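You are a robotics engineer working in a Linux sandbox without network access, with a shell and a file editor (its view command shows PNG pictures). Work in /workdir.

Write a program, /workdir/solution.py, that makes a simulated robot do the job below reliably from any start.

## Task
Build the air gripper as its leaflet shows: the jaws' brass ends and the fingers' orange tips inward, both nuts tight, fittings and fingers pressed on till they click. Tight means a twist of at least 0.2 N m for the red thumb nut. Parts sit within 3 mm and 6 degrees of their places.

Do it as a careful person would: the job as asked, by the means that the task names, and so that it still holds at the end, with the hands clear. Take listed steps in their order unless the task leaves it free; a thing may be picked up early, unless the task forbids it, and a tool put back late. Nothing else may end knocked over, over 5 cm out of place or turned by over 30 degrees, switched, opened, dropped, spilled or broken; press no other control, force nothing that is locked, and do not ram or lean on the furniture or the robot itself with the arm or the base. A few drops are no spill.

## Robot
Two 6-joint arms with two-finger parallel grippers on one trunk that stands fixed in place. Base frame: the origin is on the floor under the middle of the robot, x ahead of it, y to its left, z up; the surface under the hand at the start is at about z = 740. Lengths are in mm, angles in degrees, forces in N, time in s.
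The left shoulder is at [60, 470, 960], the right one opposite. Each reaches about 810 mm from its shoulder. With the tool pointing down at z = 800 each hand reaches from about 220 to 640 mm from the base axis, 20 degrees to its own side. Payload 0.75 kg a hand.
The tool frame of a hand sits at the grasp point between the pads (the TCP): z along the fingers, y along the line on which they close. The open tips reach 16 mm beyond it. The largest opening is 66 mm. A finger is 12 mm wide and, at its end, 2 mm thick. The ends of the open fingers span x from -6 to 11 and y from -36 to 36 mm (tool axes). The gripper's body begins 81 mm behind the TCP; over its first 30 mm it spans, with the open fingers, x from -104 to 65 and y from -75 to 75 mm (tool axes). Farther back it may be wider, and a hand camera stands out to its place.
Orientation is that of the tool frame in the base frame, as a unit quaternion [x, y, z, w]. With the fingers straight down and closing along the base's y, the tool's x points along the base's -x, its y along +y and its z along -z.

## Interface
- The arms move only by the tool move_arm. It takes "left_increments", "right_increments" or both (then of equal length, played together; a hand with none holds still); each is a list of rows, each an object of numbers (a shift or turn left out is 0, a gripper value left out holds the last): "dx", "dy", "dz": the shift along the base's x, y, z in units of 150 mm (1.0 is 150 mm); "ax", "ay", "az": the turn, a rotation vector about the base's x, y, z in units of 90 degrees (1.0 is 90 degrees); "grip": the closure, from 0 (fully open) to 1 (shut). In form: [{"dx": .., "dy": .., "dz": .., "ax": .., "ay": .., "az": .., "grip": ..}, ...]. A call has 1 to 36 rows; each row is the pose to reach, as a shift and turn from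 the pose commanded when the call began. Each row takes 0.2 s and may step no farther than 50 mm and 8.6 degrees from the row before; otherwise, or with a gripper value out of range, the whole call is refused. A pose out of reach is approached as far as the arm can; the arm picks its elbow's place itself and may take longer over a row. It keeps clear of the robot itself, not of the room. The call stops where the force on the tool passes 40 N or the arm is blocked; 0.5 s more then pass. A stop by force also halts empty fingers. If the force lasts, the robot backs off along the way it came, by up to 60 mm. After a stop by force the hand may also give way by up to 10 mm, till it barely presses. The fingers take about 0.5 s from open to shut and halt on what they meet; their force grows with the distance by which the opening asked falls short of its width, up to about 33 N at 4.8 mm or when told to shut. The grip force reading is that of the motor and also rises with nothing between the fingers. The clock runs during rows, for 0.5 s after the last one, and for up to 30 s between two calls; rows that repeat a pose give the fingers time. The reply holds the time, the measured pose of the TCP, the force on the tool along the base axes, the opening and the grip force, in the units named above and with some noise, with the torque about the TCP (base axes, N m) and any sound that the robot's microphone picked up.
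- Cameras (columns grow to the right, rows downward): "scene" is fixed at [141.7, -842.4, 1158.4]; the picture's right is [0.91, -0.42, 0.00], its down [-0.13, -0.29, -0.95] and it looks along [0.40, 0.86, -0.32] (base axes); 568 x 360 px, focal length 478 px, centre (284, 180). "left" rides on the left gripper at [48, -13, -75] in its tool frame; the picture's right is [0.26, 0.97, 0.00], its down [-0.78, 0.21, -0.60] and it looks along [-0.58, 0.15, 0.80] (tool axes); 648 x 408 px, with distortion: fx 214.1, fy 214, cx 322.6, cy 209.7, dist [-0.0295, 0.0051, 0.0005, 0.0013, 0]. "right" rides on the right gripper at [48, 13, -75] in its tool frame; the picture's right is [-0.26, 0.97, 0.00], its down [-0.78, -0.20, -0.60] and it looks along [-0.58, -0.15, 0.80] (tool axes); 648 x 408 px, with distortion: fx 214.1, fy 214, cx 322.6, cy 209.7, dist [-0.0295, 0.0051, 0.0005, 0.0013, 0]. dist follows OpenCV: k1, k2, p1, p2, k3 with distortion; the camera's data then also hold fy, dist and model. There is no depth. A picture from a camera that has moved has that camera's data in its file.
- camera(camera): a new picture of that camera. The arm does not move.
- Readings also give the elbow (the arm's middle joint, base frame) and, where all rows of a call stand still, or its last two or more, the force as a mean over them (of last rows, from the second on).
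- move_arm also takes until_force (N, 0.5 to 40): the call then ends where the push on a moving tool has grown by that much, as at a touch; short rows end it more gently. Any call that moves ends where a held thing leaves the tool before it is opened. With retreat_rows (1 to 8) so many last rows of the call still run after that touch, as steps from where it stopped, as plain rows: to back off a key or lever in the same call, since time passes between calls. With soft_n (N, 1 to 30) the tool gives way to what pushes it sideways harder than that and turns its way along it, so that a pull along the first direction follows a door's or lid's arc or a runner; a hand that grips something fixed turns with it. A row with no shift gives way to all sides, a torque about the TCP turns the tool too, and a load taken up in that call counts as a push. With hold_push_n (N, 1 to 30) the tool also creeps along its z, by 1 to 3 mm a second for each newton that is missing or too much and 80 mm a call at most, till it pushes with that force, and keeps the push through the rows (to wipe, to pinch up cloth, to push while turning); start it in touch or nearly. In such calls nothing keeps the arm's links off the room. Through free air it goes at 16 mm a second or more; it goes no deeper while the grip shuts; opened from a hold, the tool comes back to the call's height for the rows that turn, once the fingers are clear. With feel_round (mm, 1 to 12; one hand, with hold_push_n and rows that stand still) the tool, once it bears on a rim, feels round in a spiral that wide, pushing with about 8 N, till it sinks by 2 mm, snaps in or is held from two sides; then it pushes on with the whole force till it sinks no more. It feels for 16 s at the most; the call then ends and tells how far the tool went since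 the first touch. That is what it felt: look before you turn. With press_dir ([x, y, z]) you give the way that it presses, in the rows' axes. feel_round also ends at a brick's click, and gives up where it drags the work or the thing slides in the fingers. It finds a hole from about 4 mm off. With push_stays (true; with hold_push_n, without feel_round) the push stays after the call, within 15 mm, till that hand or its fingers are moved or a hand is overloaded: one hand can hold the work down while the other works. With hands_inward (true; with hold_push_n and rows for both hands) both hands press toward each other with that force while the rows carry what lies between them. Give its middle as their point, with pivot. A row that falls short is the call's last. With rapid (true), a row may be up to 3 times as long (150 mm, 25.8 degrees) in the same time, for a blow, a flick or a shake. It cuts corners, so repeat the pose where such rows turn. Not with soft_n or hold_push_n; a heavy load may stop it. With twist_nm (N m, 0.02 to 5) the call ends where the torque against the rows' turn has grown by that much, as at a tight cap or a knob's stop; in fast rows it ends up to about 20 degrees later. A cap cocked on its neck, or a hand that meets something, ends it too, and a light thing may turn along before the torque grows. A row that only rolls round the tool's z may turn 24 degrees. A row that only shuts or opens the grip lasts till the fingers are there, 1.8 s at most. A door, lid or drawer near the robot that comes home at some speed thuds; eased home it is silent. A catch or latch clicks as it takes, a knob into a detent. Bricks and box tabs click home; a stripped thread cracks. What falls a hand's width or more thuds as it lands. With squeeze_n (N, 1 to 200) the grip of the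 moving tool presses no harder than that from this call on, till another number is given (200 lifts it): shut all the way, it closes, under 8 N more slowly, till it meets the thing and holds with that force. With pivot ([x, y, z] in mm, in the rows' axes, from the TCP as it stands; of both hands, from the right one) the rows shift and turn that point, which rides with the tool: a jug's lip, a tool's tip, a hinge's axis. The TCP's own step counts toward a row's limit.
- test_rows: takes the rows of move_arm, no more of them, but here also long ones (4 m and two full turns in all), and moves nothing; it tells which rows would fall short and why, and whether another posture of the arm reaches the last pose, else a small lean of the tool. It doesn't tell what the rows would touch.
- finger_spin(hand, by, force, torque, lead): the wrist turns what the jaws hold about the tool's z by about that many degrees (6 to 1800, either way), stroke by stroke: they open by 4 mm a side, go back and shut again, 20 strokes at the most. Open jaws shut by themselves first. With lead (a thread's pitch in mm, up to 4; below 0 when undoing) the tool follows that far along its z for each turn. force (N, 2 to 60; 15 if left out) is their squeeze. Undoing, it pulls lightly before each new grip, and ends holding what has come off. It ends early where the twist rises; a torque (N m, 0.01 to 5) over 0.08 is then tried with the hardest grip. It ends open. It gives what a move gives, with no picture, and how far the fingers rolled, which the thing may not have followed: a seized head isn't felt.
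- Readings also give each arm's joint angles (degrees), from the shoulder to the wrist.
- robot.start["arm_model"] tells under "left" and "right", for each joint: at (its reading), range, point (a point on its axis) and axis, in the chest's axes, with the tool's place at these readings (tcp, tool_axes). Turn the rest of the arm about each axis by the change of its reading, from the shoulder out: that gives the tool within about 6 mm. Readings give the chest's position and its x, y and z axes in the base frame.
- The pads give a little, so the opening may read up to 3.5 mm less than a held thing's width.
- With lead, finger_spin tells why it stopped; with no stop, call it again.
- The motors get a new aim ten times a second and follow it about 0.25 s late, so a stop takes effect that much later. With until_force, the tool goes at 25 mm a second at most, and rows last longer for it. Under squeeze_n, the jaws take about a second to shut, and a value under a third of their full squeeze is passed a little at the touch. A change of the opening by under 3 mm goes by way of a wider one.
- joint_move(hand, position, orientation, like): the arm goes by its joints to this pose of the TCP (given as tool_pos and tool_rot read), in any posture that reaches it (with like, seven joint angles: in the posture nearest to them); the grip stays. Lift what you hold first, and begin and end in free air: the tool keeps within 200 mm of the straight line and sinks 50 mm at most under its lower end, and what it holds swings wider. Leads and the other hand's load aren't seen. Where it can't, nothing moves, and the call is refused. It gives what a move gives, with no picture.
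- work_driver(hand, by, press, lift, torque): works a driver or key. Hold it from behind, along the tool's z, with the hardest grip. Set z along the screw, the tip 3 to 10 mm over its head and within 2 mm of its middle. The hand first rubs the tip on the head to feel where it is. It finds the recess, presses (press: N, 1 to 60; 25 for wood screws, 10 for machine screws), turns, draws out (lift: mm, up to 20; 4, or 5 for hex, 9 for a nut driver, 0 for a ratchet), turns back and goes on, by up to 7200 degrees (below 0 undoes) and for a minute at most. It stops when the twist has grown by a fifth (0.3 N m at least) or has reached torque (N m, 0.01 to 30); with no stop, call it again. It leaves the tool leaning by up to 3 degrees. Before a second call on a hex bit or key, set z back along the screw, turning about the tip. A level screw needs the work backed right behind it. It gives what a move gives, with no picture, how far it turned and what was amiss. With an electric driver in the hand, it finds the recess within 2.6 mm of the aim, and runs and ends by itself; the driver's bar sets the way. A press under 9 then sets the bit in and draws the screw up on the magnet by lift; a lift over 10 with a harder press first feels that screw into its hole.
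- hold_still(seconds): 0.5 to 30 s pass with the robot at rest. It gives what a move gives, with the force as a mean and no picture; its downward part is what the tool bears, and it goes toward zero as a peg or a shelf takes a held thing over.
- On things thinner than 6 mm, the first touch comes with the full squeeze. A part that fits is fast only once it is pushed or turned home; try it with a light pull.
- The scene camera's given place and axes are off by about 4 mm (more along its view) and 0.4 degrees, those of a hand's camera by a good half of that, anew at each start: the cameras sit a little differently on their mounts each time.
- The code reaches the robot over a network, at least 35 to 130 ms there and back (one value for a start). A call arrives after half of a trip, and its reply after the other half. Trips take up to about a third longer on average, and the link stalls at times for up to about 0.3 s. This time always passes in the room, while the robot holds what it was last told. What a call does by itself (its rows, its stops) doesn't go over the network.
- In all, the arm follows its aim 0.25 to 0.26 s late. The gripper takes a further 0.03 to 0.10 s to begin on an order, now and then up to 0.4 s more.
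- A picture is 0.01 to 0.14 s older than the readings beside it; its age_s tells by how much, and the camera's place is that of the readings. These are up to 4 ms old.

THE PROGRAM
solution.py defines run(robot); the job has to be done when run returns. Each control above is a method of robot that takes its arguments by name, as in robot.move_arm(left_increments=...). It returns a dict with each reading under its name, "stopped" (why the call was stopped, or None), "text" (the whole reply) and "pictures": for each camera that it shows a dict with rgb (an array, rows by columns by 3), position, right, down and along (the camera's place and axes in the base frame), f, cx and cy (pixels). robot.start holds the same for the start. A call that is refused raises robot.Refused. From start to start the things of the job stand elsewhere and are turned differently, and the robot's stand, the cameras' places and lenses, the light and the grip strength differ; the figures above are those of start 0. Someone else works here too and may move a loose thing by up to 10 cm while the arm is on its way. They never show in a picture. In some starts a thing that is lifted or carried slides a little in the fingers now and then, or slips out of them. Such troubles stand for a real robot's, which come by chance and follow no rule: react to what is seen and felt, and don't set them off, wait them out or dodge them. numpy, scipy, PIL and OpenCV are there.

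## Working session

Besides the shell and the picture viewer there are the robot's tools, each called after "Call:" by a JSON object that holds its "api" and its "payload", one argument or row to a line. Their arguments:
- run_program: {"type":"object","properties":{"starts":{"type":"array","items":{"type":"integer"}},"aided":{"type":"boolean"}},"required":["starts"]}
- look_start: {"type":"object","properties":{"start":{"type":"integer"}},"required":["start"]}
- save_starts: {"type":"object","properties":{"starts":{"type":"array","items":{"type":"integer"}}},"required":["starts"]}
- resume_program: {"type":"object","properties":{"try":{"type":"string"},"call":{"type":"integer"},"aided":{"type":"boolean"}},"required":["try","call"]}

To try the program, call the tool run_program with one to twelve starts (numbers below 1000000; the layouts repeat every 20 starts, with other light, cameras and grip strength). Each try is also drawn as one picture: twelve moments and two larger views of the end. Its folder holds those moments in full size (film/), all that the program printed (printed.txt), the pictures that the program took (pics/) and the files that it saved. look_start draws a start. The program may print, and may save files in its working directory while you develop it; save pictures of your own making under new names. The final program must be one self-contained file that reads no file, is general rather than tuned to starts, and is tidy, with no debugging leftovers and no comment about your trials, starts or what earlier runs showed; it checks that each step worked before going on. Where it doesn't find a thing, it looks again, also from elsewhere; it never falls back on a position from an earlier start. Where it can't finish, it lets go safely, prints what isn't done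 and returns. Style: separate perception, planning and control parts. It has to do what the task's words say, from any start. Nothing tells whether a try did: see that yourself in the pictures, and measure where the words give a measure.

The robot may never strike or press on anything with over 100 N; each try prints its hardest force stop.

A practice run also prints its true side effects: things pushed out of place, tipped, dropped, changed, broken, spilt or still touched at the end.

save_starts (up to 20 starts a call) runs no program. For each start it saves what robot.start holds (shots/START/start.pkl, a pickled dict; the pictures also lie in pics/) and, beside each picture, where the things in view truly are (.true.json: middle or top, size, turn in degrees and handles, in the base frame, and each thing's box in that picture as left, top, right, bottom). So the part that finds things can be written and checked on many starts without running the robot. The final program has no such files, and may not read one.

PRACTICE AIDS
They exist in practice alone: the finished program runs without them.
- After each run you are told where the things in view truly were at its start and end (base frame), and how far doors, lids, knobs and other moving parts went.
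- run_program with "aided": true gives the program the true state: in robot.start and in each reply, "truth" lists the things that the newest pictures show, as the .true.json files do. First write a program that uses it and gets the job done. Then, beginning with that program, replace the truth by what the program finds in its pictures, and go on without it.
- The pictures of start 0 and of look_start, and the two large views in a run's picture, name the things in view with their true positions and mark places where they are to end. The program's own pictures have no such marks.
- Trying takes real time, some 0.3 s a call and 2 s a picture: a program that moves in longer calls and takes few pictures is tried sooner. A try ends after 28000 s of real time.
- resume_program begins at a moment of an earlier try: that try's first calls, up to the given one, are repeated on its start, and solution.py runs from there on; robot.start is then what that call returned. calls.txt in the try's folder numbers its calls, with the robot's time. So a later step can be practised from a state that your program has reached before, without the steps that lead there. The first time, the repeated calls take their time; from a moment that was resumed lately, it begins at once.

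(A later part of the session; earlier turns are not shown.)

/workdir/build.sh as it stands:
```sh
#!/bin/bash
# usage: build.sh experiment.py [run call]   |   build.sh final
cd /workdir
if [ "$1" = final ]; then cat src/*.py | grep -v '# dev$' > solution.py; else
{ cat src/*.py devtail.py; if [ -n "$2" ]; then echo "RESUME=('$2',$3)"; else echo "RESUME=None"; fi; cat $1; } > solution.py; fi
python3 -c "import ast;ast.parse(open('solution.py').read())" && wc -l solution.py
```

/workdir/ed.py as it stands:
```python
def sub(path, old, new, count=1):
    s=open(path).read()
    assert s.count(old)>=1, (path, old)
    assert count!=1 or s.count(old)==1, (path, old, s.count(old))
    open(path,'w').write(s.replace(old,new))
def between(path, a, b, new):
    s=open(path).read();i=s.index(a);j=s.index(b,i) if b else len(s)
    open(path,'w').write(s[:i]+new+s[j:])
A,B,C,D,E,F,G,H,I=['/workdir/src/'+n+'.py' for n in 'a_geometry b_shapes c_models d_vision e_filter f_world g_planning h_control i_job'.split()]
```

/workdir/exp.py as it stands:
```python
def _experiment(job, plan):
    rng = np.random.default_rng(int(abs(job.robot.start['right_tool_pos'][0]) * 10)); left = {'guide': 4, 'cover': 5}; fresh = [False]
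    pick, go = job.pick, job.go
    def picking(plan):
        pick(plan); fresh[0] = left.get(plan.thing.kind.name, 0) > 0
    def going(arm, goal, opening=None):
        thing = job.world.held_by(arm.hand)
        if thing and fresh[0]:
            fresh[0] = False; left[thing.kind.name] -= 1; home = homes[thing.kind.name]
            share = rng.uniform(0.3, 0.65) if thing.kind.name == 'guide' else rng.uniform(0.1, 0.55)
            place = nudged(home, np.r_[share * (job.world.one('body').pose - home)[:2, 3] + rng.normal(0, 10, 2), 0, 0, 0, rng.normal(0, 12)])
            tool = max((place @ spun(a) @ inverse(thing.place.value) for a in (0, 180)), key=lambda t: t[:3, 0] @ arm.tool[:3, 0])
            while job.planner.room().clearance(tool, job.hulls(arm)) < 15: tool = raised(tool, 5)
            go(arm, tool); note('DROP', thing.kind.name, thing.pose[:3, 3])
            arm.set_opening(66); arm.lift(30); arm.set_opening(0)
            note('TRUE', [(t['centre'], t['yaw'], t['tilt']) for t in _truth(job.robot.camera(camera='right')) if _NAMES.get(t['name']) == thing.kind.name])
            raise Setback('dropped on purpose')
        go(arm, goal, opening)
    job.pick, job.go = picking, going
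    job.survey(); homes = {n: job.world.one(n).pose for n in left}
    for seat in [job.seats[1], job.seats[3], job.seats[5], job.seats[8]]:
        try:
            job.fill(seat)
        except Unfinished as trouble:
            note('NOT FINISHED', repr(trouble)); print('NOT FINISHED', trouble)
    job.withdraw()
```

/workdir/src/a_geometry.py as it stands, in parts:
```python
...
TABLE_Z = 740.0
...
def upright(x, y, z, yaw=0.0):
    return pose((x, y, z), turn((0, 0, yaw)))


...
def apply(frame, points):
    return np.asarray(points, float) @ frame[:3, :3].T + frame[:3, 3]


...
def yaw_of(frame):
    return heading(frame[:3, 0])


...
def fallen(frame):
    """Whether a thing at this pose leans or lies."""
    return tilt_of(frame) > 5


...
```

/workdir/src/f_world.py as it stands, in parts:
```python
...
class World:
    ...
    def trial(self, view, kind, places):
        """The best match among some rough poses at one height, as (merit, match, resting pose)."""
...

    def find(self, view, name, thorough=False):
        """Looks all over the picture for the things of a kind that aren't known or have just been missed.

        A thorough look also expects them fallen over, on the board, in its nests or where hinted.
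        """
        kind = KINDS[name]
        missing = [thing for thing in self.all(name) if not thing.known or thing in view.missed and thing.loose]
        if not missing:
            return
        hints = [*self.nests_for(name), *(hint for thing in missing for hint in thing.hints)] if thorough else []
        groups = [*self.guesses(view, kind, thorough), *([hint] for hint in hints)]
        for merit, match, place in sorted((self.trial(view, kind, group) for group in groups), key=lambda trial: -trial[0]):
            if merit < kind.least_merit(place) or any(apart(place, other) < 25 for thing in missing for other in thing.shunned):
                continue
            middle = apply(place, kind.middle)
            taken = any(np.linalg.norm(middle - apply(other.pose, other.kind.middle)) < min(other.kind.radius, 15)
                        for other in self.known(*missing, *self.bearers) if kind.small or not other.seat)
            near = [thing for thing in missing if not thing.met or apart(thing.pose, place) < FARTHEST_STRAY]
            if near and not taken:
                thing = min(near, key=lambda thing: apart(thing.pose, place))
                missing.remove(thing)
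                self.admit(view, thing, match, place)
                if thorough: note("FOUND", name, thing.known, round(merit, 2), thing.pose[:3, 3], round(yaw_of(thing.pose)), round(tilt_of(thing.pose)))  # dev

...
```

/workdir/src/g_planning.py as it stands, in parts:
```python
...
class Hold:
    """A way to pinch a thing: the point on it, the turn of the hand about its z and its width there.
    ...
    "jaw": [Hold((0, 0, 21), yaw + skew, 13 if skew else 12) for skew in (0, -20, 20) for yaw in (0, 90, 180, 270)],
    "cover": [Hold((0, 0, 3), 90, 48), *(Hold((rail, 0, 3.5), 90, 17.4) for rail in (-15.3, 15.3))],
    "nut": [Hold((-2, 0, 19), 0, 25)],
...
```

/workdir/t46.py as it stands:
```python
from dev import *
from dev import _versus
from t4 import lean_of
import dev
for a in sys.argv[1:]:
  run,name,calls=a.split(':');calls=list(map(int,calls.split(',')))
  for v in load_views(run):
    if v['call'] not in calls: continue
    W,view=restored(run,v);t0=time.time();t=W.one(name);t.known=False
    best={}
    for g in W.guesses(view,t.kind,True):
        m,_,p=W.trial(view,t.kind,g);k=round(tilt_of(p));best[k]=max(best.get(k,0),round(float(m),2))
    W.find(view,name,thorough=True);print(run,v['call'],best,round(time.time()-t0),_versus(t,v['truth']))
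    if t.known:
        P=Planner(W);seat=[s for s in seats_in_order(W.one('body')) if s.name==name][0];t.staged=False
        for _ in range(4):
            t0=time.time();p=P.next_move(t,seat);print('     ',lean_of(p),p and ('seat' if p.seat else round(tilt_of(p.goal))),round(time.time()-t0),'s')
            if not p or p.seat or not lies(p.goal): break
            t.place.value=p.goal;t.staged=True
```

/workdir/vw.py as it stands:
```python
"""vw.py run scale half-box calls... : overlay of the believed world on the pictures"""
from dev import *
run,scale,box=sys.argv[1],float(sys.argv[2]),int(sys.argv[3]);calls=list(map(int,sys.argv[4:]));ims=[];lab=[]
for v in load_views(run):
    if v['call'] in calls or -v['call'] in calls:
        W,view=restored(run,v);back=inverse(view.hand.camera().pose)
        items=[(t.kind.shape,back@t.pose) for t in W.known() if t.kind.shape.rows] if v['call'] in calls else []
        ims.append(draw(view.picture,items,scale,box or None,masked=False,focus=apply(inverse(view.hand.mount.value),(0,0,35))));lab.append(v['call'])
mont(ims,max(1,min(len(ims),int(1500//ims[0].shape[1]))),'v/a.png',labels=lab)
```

```bash
cd /workdir; python3 - <<'E'
from ed import *
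sub(G,"Hold((rail, 0, 3.5), 90, 17.4)","Hold((rail, 0, 3.5), 90, 15.5)")
sub(F,'''        for merit, match, place in sorted((self.trial(view, kind, group) for group in groups), key=lambda trial: -trial[0]):
''','''        for merit, match, place in self.ranked(view, kind, groups):
''')
sub(F,"    def find(self, view, name, thorough=False):",'''    def ranked(self, view, kind, groups):
        """The trials of the groups, the best first. A plate that seems to have fallen is tried upright there too."""
        trials = sorted((self.trial(view, kind, group) for group in groups), key=lambda trial: -trial[0])
        for (_, _, best), level in itertools.product(trials[:1], kind.levels):
            if fallen(best) and not kind.small:
                x, y, _ = apply(best, kind.middle)
                trials.append(self.trial(view, kind, [upright(x, y, TABLE_Z + level, yaw_of(best))]))
        return sorted(trials, key=lambda trial: -trial[0])

    def find(self, view, name, thorough=False):''')
E
export OMP_NUM_THREADS=1; python3 t46.py 026_start360:guide:76,108,124 026_start360:cover:164 > v/g1.txt & python3 t46.py 026_start351:guide:92 026_start358:guide:68 026_start344:cover:184 026_start358:cover:217 > v/g2.txt; wait; cat v/g1.txt v/g2.txt | grep -v note; python3 vw.py 026_start358 1.15 0 217 219
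```

```text
026_start360 76 {0: 0.48, 8: 0.44, 20: 0.25, 32: 0.19, 44: 0, 14: 0.25, 27: 0.31, 90: 0.07, 180: 0.52} 5  est-true [4.9 0.7 0.3] z 740 yaw -80 tilt 180/179
      r-150/61 90 3 s
      r45/78 0 0 s
026_start360 108 {0: 0.44, 8: 0.4, 20: 0.24, 32: 0.17, 44: 0, 14: 0.41, 27: 0.28, 90: 0.06, 180: 0.51} 6  est-true [5.1 1.  0.3] z 740 yaw -87 tilt 180/179
      r-150/61 90 3 s
      r45/78 0 0 s
026_start360 124 {0: 0.47, 8: 0.43, 20: 0.2, 32: 0.06, 44: 0.08, 14: 0.27, 27: 0.34, 90: 0, 180: 0.54} 5  est-true [5.4 1.5 0.1] z 740 yaw -88 tilt 180/179
      r-150/69 90 3 s
      r45/78 0 0 s
026_start360 164 {0: 0.24, 8: 0.27, 20: 0.21, 32: 0.2, 44: 0.16, 14: 0.5, 27: 0.5} 10  est-true [ 5.8  1.2 -0.7] z 740 yaw -42 tilt 22/23
      r-5*/220 0 1 s
026_start351 92 {0: 0.38, 8: 0.32, 20: 0.02, 32: 0.21, 44: 0.1, 14: 0.61, 27: 0.24, 90: 0, 180: 0.55} 5  est-true [ 2.5  0.5 -0.1] z 740 yaw -87 tilt 0/0
      r0*/40 0 0 s
026_start358 68 {0: 0.6, 8: 0.63, 20: 0.48, 32: 0.14, 44: 0.06, 14: 0.61, 27: 0.4, 90: 0.16, 180: 0.51} 5  est-true [ 2.3  4.1 -0.4] z 740 yaw -123 tilt 0/3
      r4/21 seat 0 s
026_start344 184 {0: 0.4, 8: 0.44, 20: 0.41, 32: 0.23, 44: 0.17, 14: 0.46, 27: 0.45} 8  est-true [ 1.9 -0.5 -1.1] z 740 yaw -112 tilt 22/17
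      r0/197 0 0 s
026_start358 217 {0: 0.45, 8: 0.47, 20: 0.43, 32: 0.23, 44: 0.17, 14: 0.48, 27: 0.45} 9  est-true [ 4.2  5.3 -5.8] z 740 yaw -86 tilt 8/10
      r0*/63 0 1 s
```

View /workdir/v/a.png

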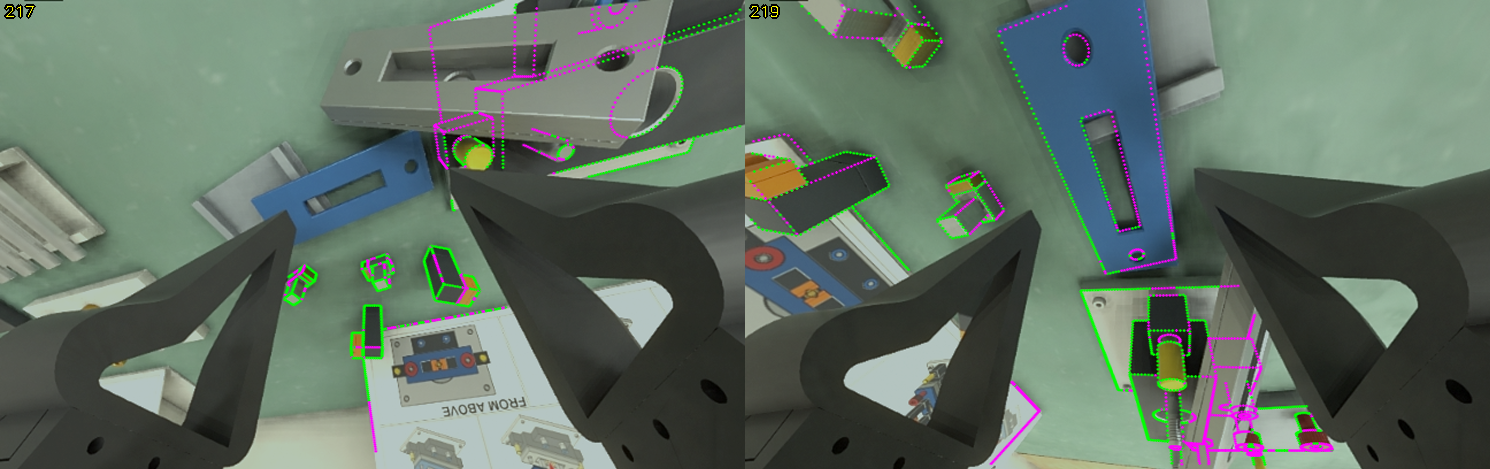

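```bash
cd /workdir; sed -i "s/left = {'guide': 4, 'cover': 5}/left = {'guide': 3, 'cover': 2}/; s/fresh\[0\] = left.get(plan.thing.kind.name, 0) > 0/fresh[0] = left.get(plan.thing.kind.name, 0) > 0 and plan.seat is not None/" exp.py; ./build.sh exp.py; sed -i '/print(f"Trying again/d; /print(f"Starting over/d' solution.py
```

```text
2452 solution.py
```

Call:
{"api": "run_program", "payload": {
  "starts": [344,346,351,360],
  "aided": true
}}

```text
start 344: the program ran to its end; ended at 424 s after 238 calls; force stops 6, the hardest at 42 N; side effects: none; picture: runs/027_start344/film.png
truly, at the start (base frame, mm): gripper piston middle [453.0, 67.0, 773.0], turned 128.0 degrees; jaw guide middle [348.0, -252.0, 748.0], turned -66.0 degrees; blue cover plate middle [543.0, -308.0, 754.0], turned -99.0 degrees; sliding jaw middle [613.0, -234.0, 755.0], turned 91.0 degrees; yellow sensor middle [324.0, 36.0, 766.0], turned 128.0 degrees; sliding jaw middle [619.0, -288.0, 755.0], turned -112.0 degrees; yellow sensor middle [372.0, 73.0, 766.0], turned 128.0 degrees; gripper finger middle [666.0, -157.0, 766.0], turned -105.0 degrees; air fitting middle [358.0, -7.0, 761.0], turned 128.0 degrees; red thumb nut middle [392.0, -50.0, 769.0], turned 128.0 degrees; gripper finger middle [619.0, -392.0, 766.0], turned 117.0 degrees; air fitting middle [406.0, 30.0, 761.0], turned 128.0 degrees; red thumb nut middle [439.0, -13.0, 769.0], turned 128.0 degrees; kit board middle [406.0, 30.0, 752.0], turned -52.0 degrees; plate rest middle [543.0, -308.0, 746.0], turned -99.0 degrees
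truly, at the end (base frame, mm): gripper piston middle [454.0, 67.0, 773.0], turned 128.0 degrees; jaw guide middle [436.0, -171.0, 748.0], turned -91.0 degrees; blue cover plate middle [525.0, -120.0, 800.0], turned -90.0 degrees; sliding jaw middle [613.0, -235.0, 755.0], turned 90.0 degrees; yellow sensor middle [525.0, -202.0, 788.0], turned 135.0 degrees; sliding jaw middle [619.0, -288.0, 755.0], turned -112.0 degrees; yellow sensor middle [372.0, 74.0, 766.0], turned 128.0 degrees; gripper finger middle [666.0, -157.0, 766.0], turned -105.0 degrees; air fitting middle [482.0, -145.0, 787.0], turned 91.0 degrees; red thumb nut middle [392.0, -50.0, 769.0], turned 128.0 degrees; gripper finger middle [619.0, -392.0, 766.0], turned 117.0 degrees; air fitting middle [406.0, 30.0, 761.0], turned 128.0 degrees; red thumb nut middle [440.0, -13.0, 769.0], turned 128.0 degrees; plate rest middle [555.0, -306.0, 746.0], turned -96.0 degrees; steel shaft middle [480.0, -531.0, 760.0], turned -90.0 degrees; steel shaft middle [480.0, -563.0, 760.0], turned -90.0 degrees
NOT FINISHED the guide doesn't go to its place

start 346: the program ran to its end; ended at 347 s after 208 calls; force stops 0; side effects: none; picture: runs/027_start346/film.png
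truly, at the start (base frame, mm): gripper piston middle [477.0, 135.0, 773.0], turned 118.0 degrees; jaw guide middle [445.0, -294.0, 748.0], turned -80.0 degrees; blue cover plate middle [548.0, -339.0, 754.0], turned -114.0 degrees; sliding jaw middle [671.0, -209.0, 755.0], turned 111.0 degrees; yellow sensor middle [346.0, 127.0, 766.0], turned 118.0 degrees; sliding jaw middle [632.0, -264.0, 755.0], turned -100.0 degrees; yellow sensor middle [399.0, 155.0, 766.0], turned 118.0 degrees; gripper finger middle [678.0, -274.0, 766.0], turned -87.0 degrees; air fitting middle [371.0, 78.0, 761.0], turned 118.0 degrees; red thumb nut middle [397.0, 30.0, 769.0], turned 118.0 degrees; gripper finger middle [650.0, -361.0, 766.0], turned 92.0 degrees; air fitting middle [424.0, 107.0, 761.0], turned 118.0 degrees; red thumb nut middle [450.0, 58.0, 769.0], turned 118.0 degrees; kit board middle [424.0, 107.0, 752.0], turned -62.0 degrees; plate rest middle [548.0, -339.0, 746.0], turned -114.0 degrees; steel shaft middle [480.0, -531.0, 760.0], turned -90.0 degrees
truly, at the end (base frame, mm): gripper piston middle [477.0, 134.0, 773.0], turned 118.0 degrees; jaw guide middle [525.0, -120.0, 806.0], turned -90.0 degrees; blue cover plate middle [525.0, -119.0, 816.0], turned -90.0 degrees; sliding jaw middle [671.0, -209.0, 755.0], turned 111.0 degrees; yellow sensor middle [525.0, -202.0, 788.0], turned 120.0 degrees; sliding jaw middle [632.0, -264.0, 755.0], turned -100.0 degrees; yellow sensor middle [398.0, 154.0, 766.0], turned 118.0 degrees; gripper finger middle [678.0, -274.0, 766.0], turned -87.0 degrees; air fitting middle [482.0, -145.0, 787.0], turned 90.0 degrees; red thumb nut middle [397.0, 29.0, 769.0], turned 118.0 degrees; gripper finger middle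 [650.0, -361.0, 766.0], turned 92.0 degrees; air fitting middle [424.0, 105.0, 761.0], turned 118.0 degrees; red thumb nut middle [450.0, 57.0, 769.0], turned 118.0 degrees; plate rest middle [547.0, -335.0, 746.0], turned -111.0 degrees; steel shaft middle [480.0, -531.0, 760.0], turned -90.0 degrees; kit board middle [424.0, 105.0, 752.0], turned -62.0 degrees

start 351: the program ran to its end; ended at 364 s after 227 calls; force stops 0; side effects: none; picture: runs/027_start351/film.png
truly, at the start (base frame, mm): gripper piston middle [562.0, 173.0, 773.0], turned 120.0 degrees; jaw guide middle [329.0, -251.0, 748.0], turned -78.0 degrees; blue cover plate middle [449.0, -331.0, 754.0], turned -106.0 degrees; sliding jaw middle [637.0, -227.0, 755.0], turned 100.0 degrees; yellow sensor middle [431.0, 162.0, 766.0], turned 120.0 degrees; sliding jaw middle [536.0, -356.0, 755.0], turned -58.0 degrees; yellow sensor middle [483.0, 191.0, 766.0], turned 120.0 degrees; gripper finger middle [619.0, -301.0, 766.0], turned -80.0 degrees; air fitting middle [458.0, 114.0, 761.0], turned 120.0 degrees; red thumb nut middle [485.0, 66.0, 769.0], turned 120.0 degrees; gripper finger middle [552.0, -272.0, 766.0], turned 71.0 degrees; air fitting middle [510.0, 143.0, 761.0], turned 120.0 degrees; red thumb nut middle [537.0, 95.0, 769.0], turned 120.0 degrees; plate rest middle [449.0, -331.0, 746.0], turned -106.0 degrees; kit board middle [510.0, 143.0, 752.0], turned -60.0 degrees
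truly, at the end (base frame, mm): jaw guide middle [524.0, -120.0, 806.0], turned -90.0 degrees; blue cover plate middle [525.0, -119.0, 816.0], turned 90.0 degrees; sliding jaw middle [637.0, -227.0, 755.0], turned 100.0 degrees; yellow sensor middle [431.0, 163.0, 766.0], turned 119.0 degrees; sliding jaw middle [536.0, -356.0, 755.0], turned -58.0 degrees; yellow sensor middle [525.0, -202.0, 788.0], turned 105.0 degrees; gripper finger middle [619.0, -301.0, 766.0], turned -80.0 degrees; air fitting middle [482.0, -145.0, 787.0], turned 58.0 degrees; red thumb nut middle [484.0, 67.0, 769.0], turned 119.0 degrees; gripper finger middle [552.0, -272.0, 766.0], turned 71.0 degrees; red thumb nut middle [537.0, 96.0, 769.0], turned 119.0 degrees; plate rest middle [446.0, -330.0, 746.0], turned -103.0 degrees; steel shaft middle [480.0, -531.0, 760.0], turned -90.0 degrees; steel shaft middle [480.0, -563.0, 760.0], turned -90.0 degrees; kit board middle [510.0, 144.0, 752.0], turned -61.0 degrees; steel shaft middle [480.0, -595.0, 760.0], turned -90.0 degrees

start 360: the program ran to its end; ended at 767 s after 300 calls; force stops 0; side effects: none; picture: runs/027_start360/film.png
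truly, at the start (base frame, mm): gripper piston middle [534.0, 123.0, 773.0], turned 113.0 degrees; jaw guide middle [401.0, -202.0, 748.0], turned -78.0 degrees; blue cover plate middle [495.0, -328.0, 754.0], turned -81.0 degrees; sliding jaw middle [615.0, -205.0, 755.0], turned 96.0 degrees; yellow sensor middle [402.0, 127.0, 766.0], turned 113.0 degrees; sliding jaw middle [562.0, -351.0, 755.0], turned -63.0 degrees; yellow sensor middle [458.0, 150.0, 766.0], turned 113.0 degrees; gripper finger middle [637.0, -275.0, 766.0], turned -85.0 degrees; air fitting middle [424.0, 77.0, 761.0], turned 113.0 degrees; red thumb nut middle [445.0, 26.0, 769.0], turned 113.0 degrees; gripper finger middle [651.0, -369.0, 766.0], turned 85.0 degrees; air fitting middle [479.0, 100.0, 761.0], turned 113.0 degrees; red thumb nut middle [500.0, 49.0, 769.0], turned 113.0 degrees; kit board middle [479.0, 100.0, 752.0], turned -67.0 degrees; plate rest middle [495.0, -328.0, 746.0], turned -81.0 degrees
truly, at the end (base frame, mm): gripper piston middle [534.0, 124.0, 773.0], turned 113.0 degrees; jaw guide middle [432.0, -164.0, 764.0], turned 97.0 degrees; blue cover plate middle [469.0, -202.0, 771.0], turned -75.0 degrees; sliding jaw middle [615.0, -205.0, 755.0], turned 96.0 degrees; yellow sensor middle [402.0, 128.0, 766.0], turned 113.0 degrees; sliding jaw middle [562.0, -351.0, 755.0], turned -63.0 degrees; yellow sensor middle [525.0, -202.0, 788.0], turned 107.0 degrees; gripper finger middle [637.0, -275.0, 766.0], turned -85.0 degrees; air fitting middle [482.0, -145.0, 787.0], turned 90.0 degrees; red thumb nut middle [444.0, 27.0, 769.0], turned 113.0 degrees; gripper finger middle [651.0, -369.0, 766.0], turned 85.0 degrees; air fitting middle [478.0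, 100.0, 761.0], turned 113.0 degrees; red thumb nut middle [500.0, 50.0, 769.0], turned 113.0 degrees; plate rest middle [494.0, -328.0, 746.0], turned -81.0 degrees; steel shaft middle [480.0, -531.0, 760.0], turned -90.0 degrees; steel shaft middle [480.0, -563.0, 760.0], turned -90.0 degrees
NOT FINISHED no guide was found within reach
NOT FINISHED no cover was found within reach
```

```bash
cd /workdir; for s in 344 346 351 360; do echo == $s; grep -E "TRUE|FOUND|PLAN (guide|cover)|NOT|SETB|SEATED (guide|cover)" runs/027_start$s/notes.txt | grep -v -E "on purpose|SETBACK the fingers don" | sed 's/array//; s/  */ /g' | cut -c1-90; done
```

```text
== 344
[50 77s] PLAN guide right lean 4 yaw -66 seat 18
[62 96s] TRUE [([436.0, -172.0, 754.0], -68.0, 15)]
[66 104s] FOUND guide True 0.55 [ 438.8 -171.4 745. ] -158 16
[66 104s] PLAN guide right lean 0 * yaw -68 (([ 370., -270.]), 0) 67
[77 130s] PLAN guide right lean 4 yaw -150 seat 13
[89 149s] TRUE [([420.0, -204.0, 748.0], -75.0, 0)]
[95 162s] FOUND guide True 0.64 [ 420.4 -205. 740. ] 15 0
[95 162s] PLAN guide right lean 4 yaw -75 seat 17
[107 184s] TRUE [([436.0, -171.0, 748.0], -91.0, 0)]
[111 192s] FOUND guide True 0.59 [ 436.1 -171.7 739.9] 179 0
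[111 192s] PLAN guide right lean 24 yaw -91 seat 278
[117 206s] SETBACK stopped in row 2 (right hand): the force on the tool passed its limit a
[119 209s] PLAN guide right lean 16 yaw -91 seat 281
[125 218s] SETBACK stopped in row 2 (right hand): the force on the tool passed its limit a
[127 222s] PLAN guide right lean -24 yaw 89 seat 282
[134 235s] SETBACK stopped in row 2 (right hand): the force on the tool passed its limit a
[136 239s] PLAN guide right lean -16 yaw 89 seat 285
[142 248s] SETBACK stopped in row 2 (right hand): the force on the tool passed its limit a
[144 251s] PLAN guide right lean 28 yaw -91 seat 303
[150 265s] SETBACK stopped in row 3 (right hand): the force on the tool passed its limit a
[152 268s] PLAN guide right lean -24 yaw 89 seat 304
[159 282s] SETBACK stopped in row 2 (right hand): the force on the tool passed its limit a
[161 286s] NOT FINISHED Unfinished("the guide doesn't go to its place")
[161 286s] PLAN cover right lean 4 yaw -99 seat 16
[174 307s] TRUE [([539.0, -248.0, 754.0], -144.0, 4)]
[178 315s] FOUND cover True 0.61 [ 540. -247.8 752. ] -53 0
[178 315s] PLAN cover right lean 0 * yaw -143 (([ 300., -270.]), 0) 46
[189 339s] PLAN cover right lean 4 yaw -150 seat 25
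[201 356s] TRUE [([510.0, -281.0, 751.0], -102.0, 22)]
[205 364s] FOUND cover True 0.53 [ 512.4 -281.5 749. ] 169 24
[205 364s] PLAN cover right lean 0 yaw -101 seat 277
[216 387s] FOUND cover True 0.49 [ 527.1 -283.6 749.8] 170 14
[216 387s] PLAN cover right lean 8 yaw -99 seat 38
[237 419s] SEATED cover -16.5
== 346
[51 72s] PLAN guide right lean 8 yaw -80 seat 21
[63 90s] TRUE [([398.0, -219.0, 748.0], -79.0, 180)]
[67 97s] FOUND guide True 0.65 [ 403.1 -217.7 756.2] -168 180
[67 97s] PLAN guide right lean -150 yaw -78 (([ 370., -252.]), 90) 63
[78 128s] PLAN guide right lean -40 yaw -90 (([ 370., -260.]), 0) 72
[90 159s] PLAN guide right lean 4 yaw -179 seat 19
[102 177s] TRUE [([453.0, -210.0, 755.0], -65.0, 17)]
[106 184s] FOUND guide True 0.56 [ 460.7 -207.4 746.2] -155 17
[106 184s] PLAN guide right lean 0 yaw -65 (([ 370., -260.]), 0) 36
[117 208s] PLAN guide right lean 4 yaw -150 seat 17
[129 225s] TRUE [([458.0, -227.0, 754.0], -68.0, 15)]
[133 232s] FOUND guide True 0.56 [ 465.1 -224.2 745.9] -158 16
[133 232s] PLAN guide right lean 4 yaw -67 seat 48
[155 264s] SEATED guide -0.7
[155 264s] PLAN cover right lean 8 yaw -113 seat 21
[167 282s] TRUE [([547.0, -293.0, 754.0], -134.0, 0)]
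[171 287s] FOUND cover True 0.54 [ 553. -290.8 750.4] 136 3
[171 287s] PLAN cover right lean 8 yaw -133 seat 21
[183 308s] TRUE [([564.0, -312.0, 754.0], -103.0, 0)]
[187 315s] FOUND cover True 0.49 [ 570.4 -310.2 752. ] -12 0
[187 315s] PLAN cover right lean 8 yaw -102 seat 21
[207 343s] SEATED cover -0.4
== 351
[77 122s] PLAN guide right lean 4 yaw -78 seat 20
[89 140s] TRUE [([437.0, -182.0, 748.0], -88.0, 0)]
[93 147s] FOUND guide True 0.57 [ 439.8 -181. 740. ] 2 0
[93 147s] PLAN guide right lean 0 * yaw -88 (([ 340., -210.]), 0) 40
[104 169s] PLAN guide right lean 4 yaw -120 seat 16
[116 185s] TRUE [([429.0, -179.0, 748.0], -96.0, 0)]
[120 192s] FOUND guide True 0.58 [ 432.5 -177.9 740. ] -6 0
[120 192s] PLAN guide right lean 8 yaw -96 seat 182
[132 212s] TRUE [([398.0, -198.0, 748.0], -82.0, 0)]
[136 219s] FOUND guide True 0.59 [ 401. -197.2 739.9] 8 0
[136 219s] PLAN guide right lean 4 yaw -82 seat 19
[161 255s] SEATED guide -0.7
[161 255s] PLAN cover right lean 8 yaw -106 seat 20
[173 272s] TRUE [([479.0, -278.0, 753.0], -116.0, 8)]
[177 279s] FOUND cover True 0.46 [ 484.9 -276.8 746.6] 155 8
[177 279s] PLAN cover right lean 12 yaw -114 seat 23
[189 300s] TRUE [([472.0, -275.0, 752.0], -120.0, 8)]
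[193 306s] FOUND cover True 0.46 [ 480. -275.1 740. ] -27 0
[193 306s] PLAN cover right lean 0 yaw 63 (([ 350., -210.]), 0) 32
[201 328s] SETBACK in deliver the place on the mat isn't free any more
[207 337s] PLAN cover right lean 4 yaw -153 seat 28
[226 360s] SEATED cover -0.4
== 360
[63 94s] PLAN guide right lean 8 yaw -78 seat 21
[75 112s] TRUE [([404.0, -170.0, 748.0], -75.0, 180)]
[79 120s] FOUND guide True 0.53 [ 409.4 -169.9 756.1] -165 179
[79 120s] PLAN guide right lean -150 yaw -75 (([ 350., -222.]), 90) 61
[90 151s] PLAN guide right lean 45 yaw 91 (([ 350., -230.]), 0) 78
[93 163s] SETBACK the guide isn't where it was
[103 191s] FOUND guide True 0.63 [ 353. -149.3 740. ] 1 0
[103 191s] PLAN guide right lean 8 yaw -89 seat 19
[115 213s] TRUE [([432.0, -164.0, 764.0], 97.0, 90)]
[201 472s] NOT FINISHED Unfinished('no guide was found within reach')
[201 472s] PLAN cover right lean 8 yaw -80 seat 19
[213 494s] TRUE [([469.0, -202.0, 771.0], -75.0, 126)]
[299 760s] NOT FINISHED Unfinished('no cover was found within reach')
```

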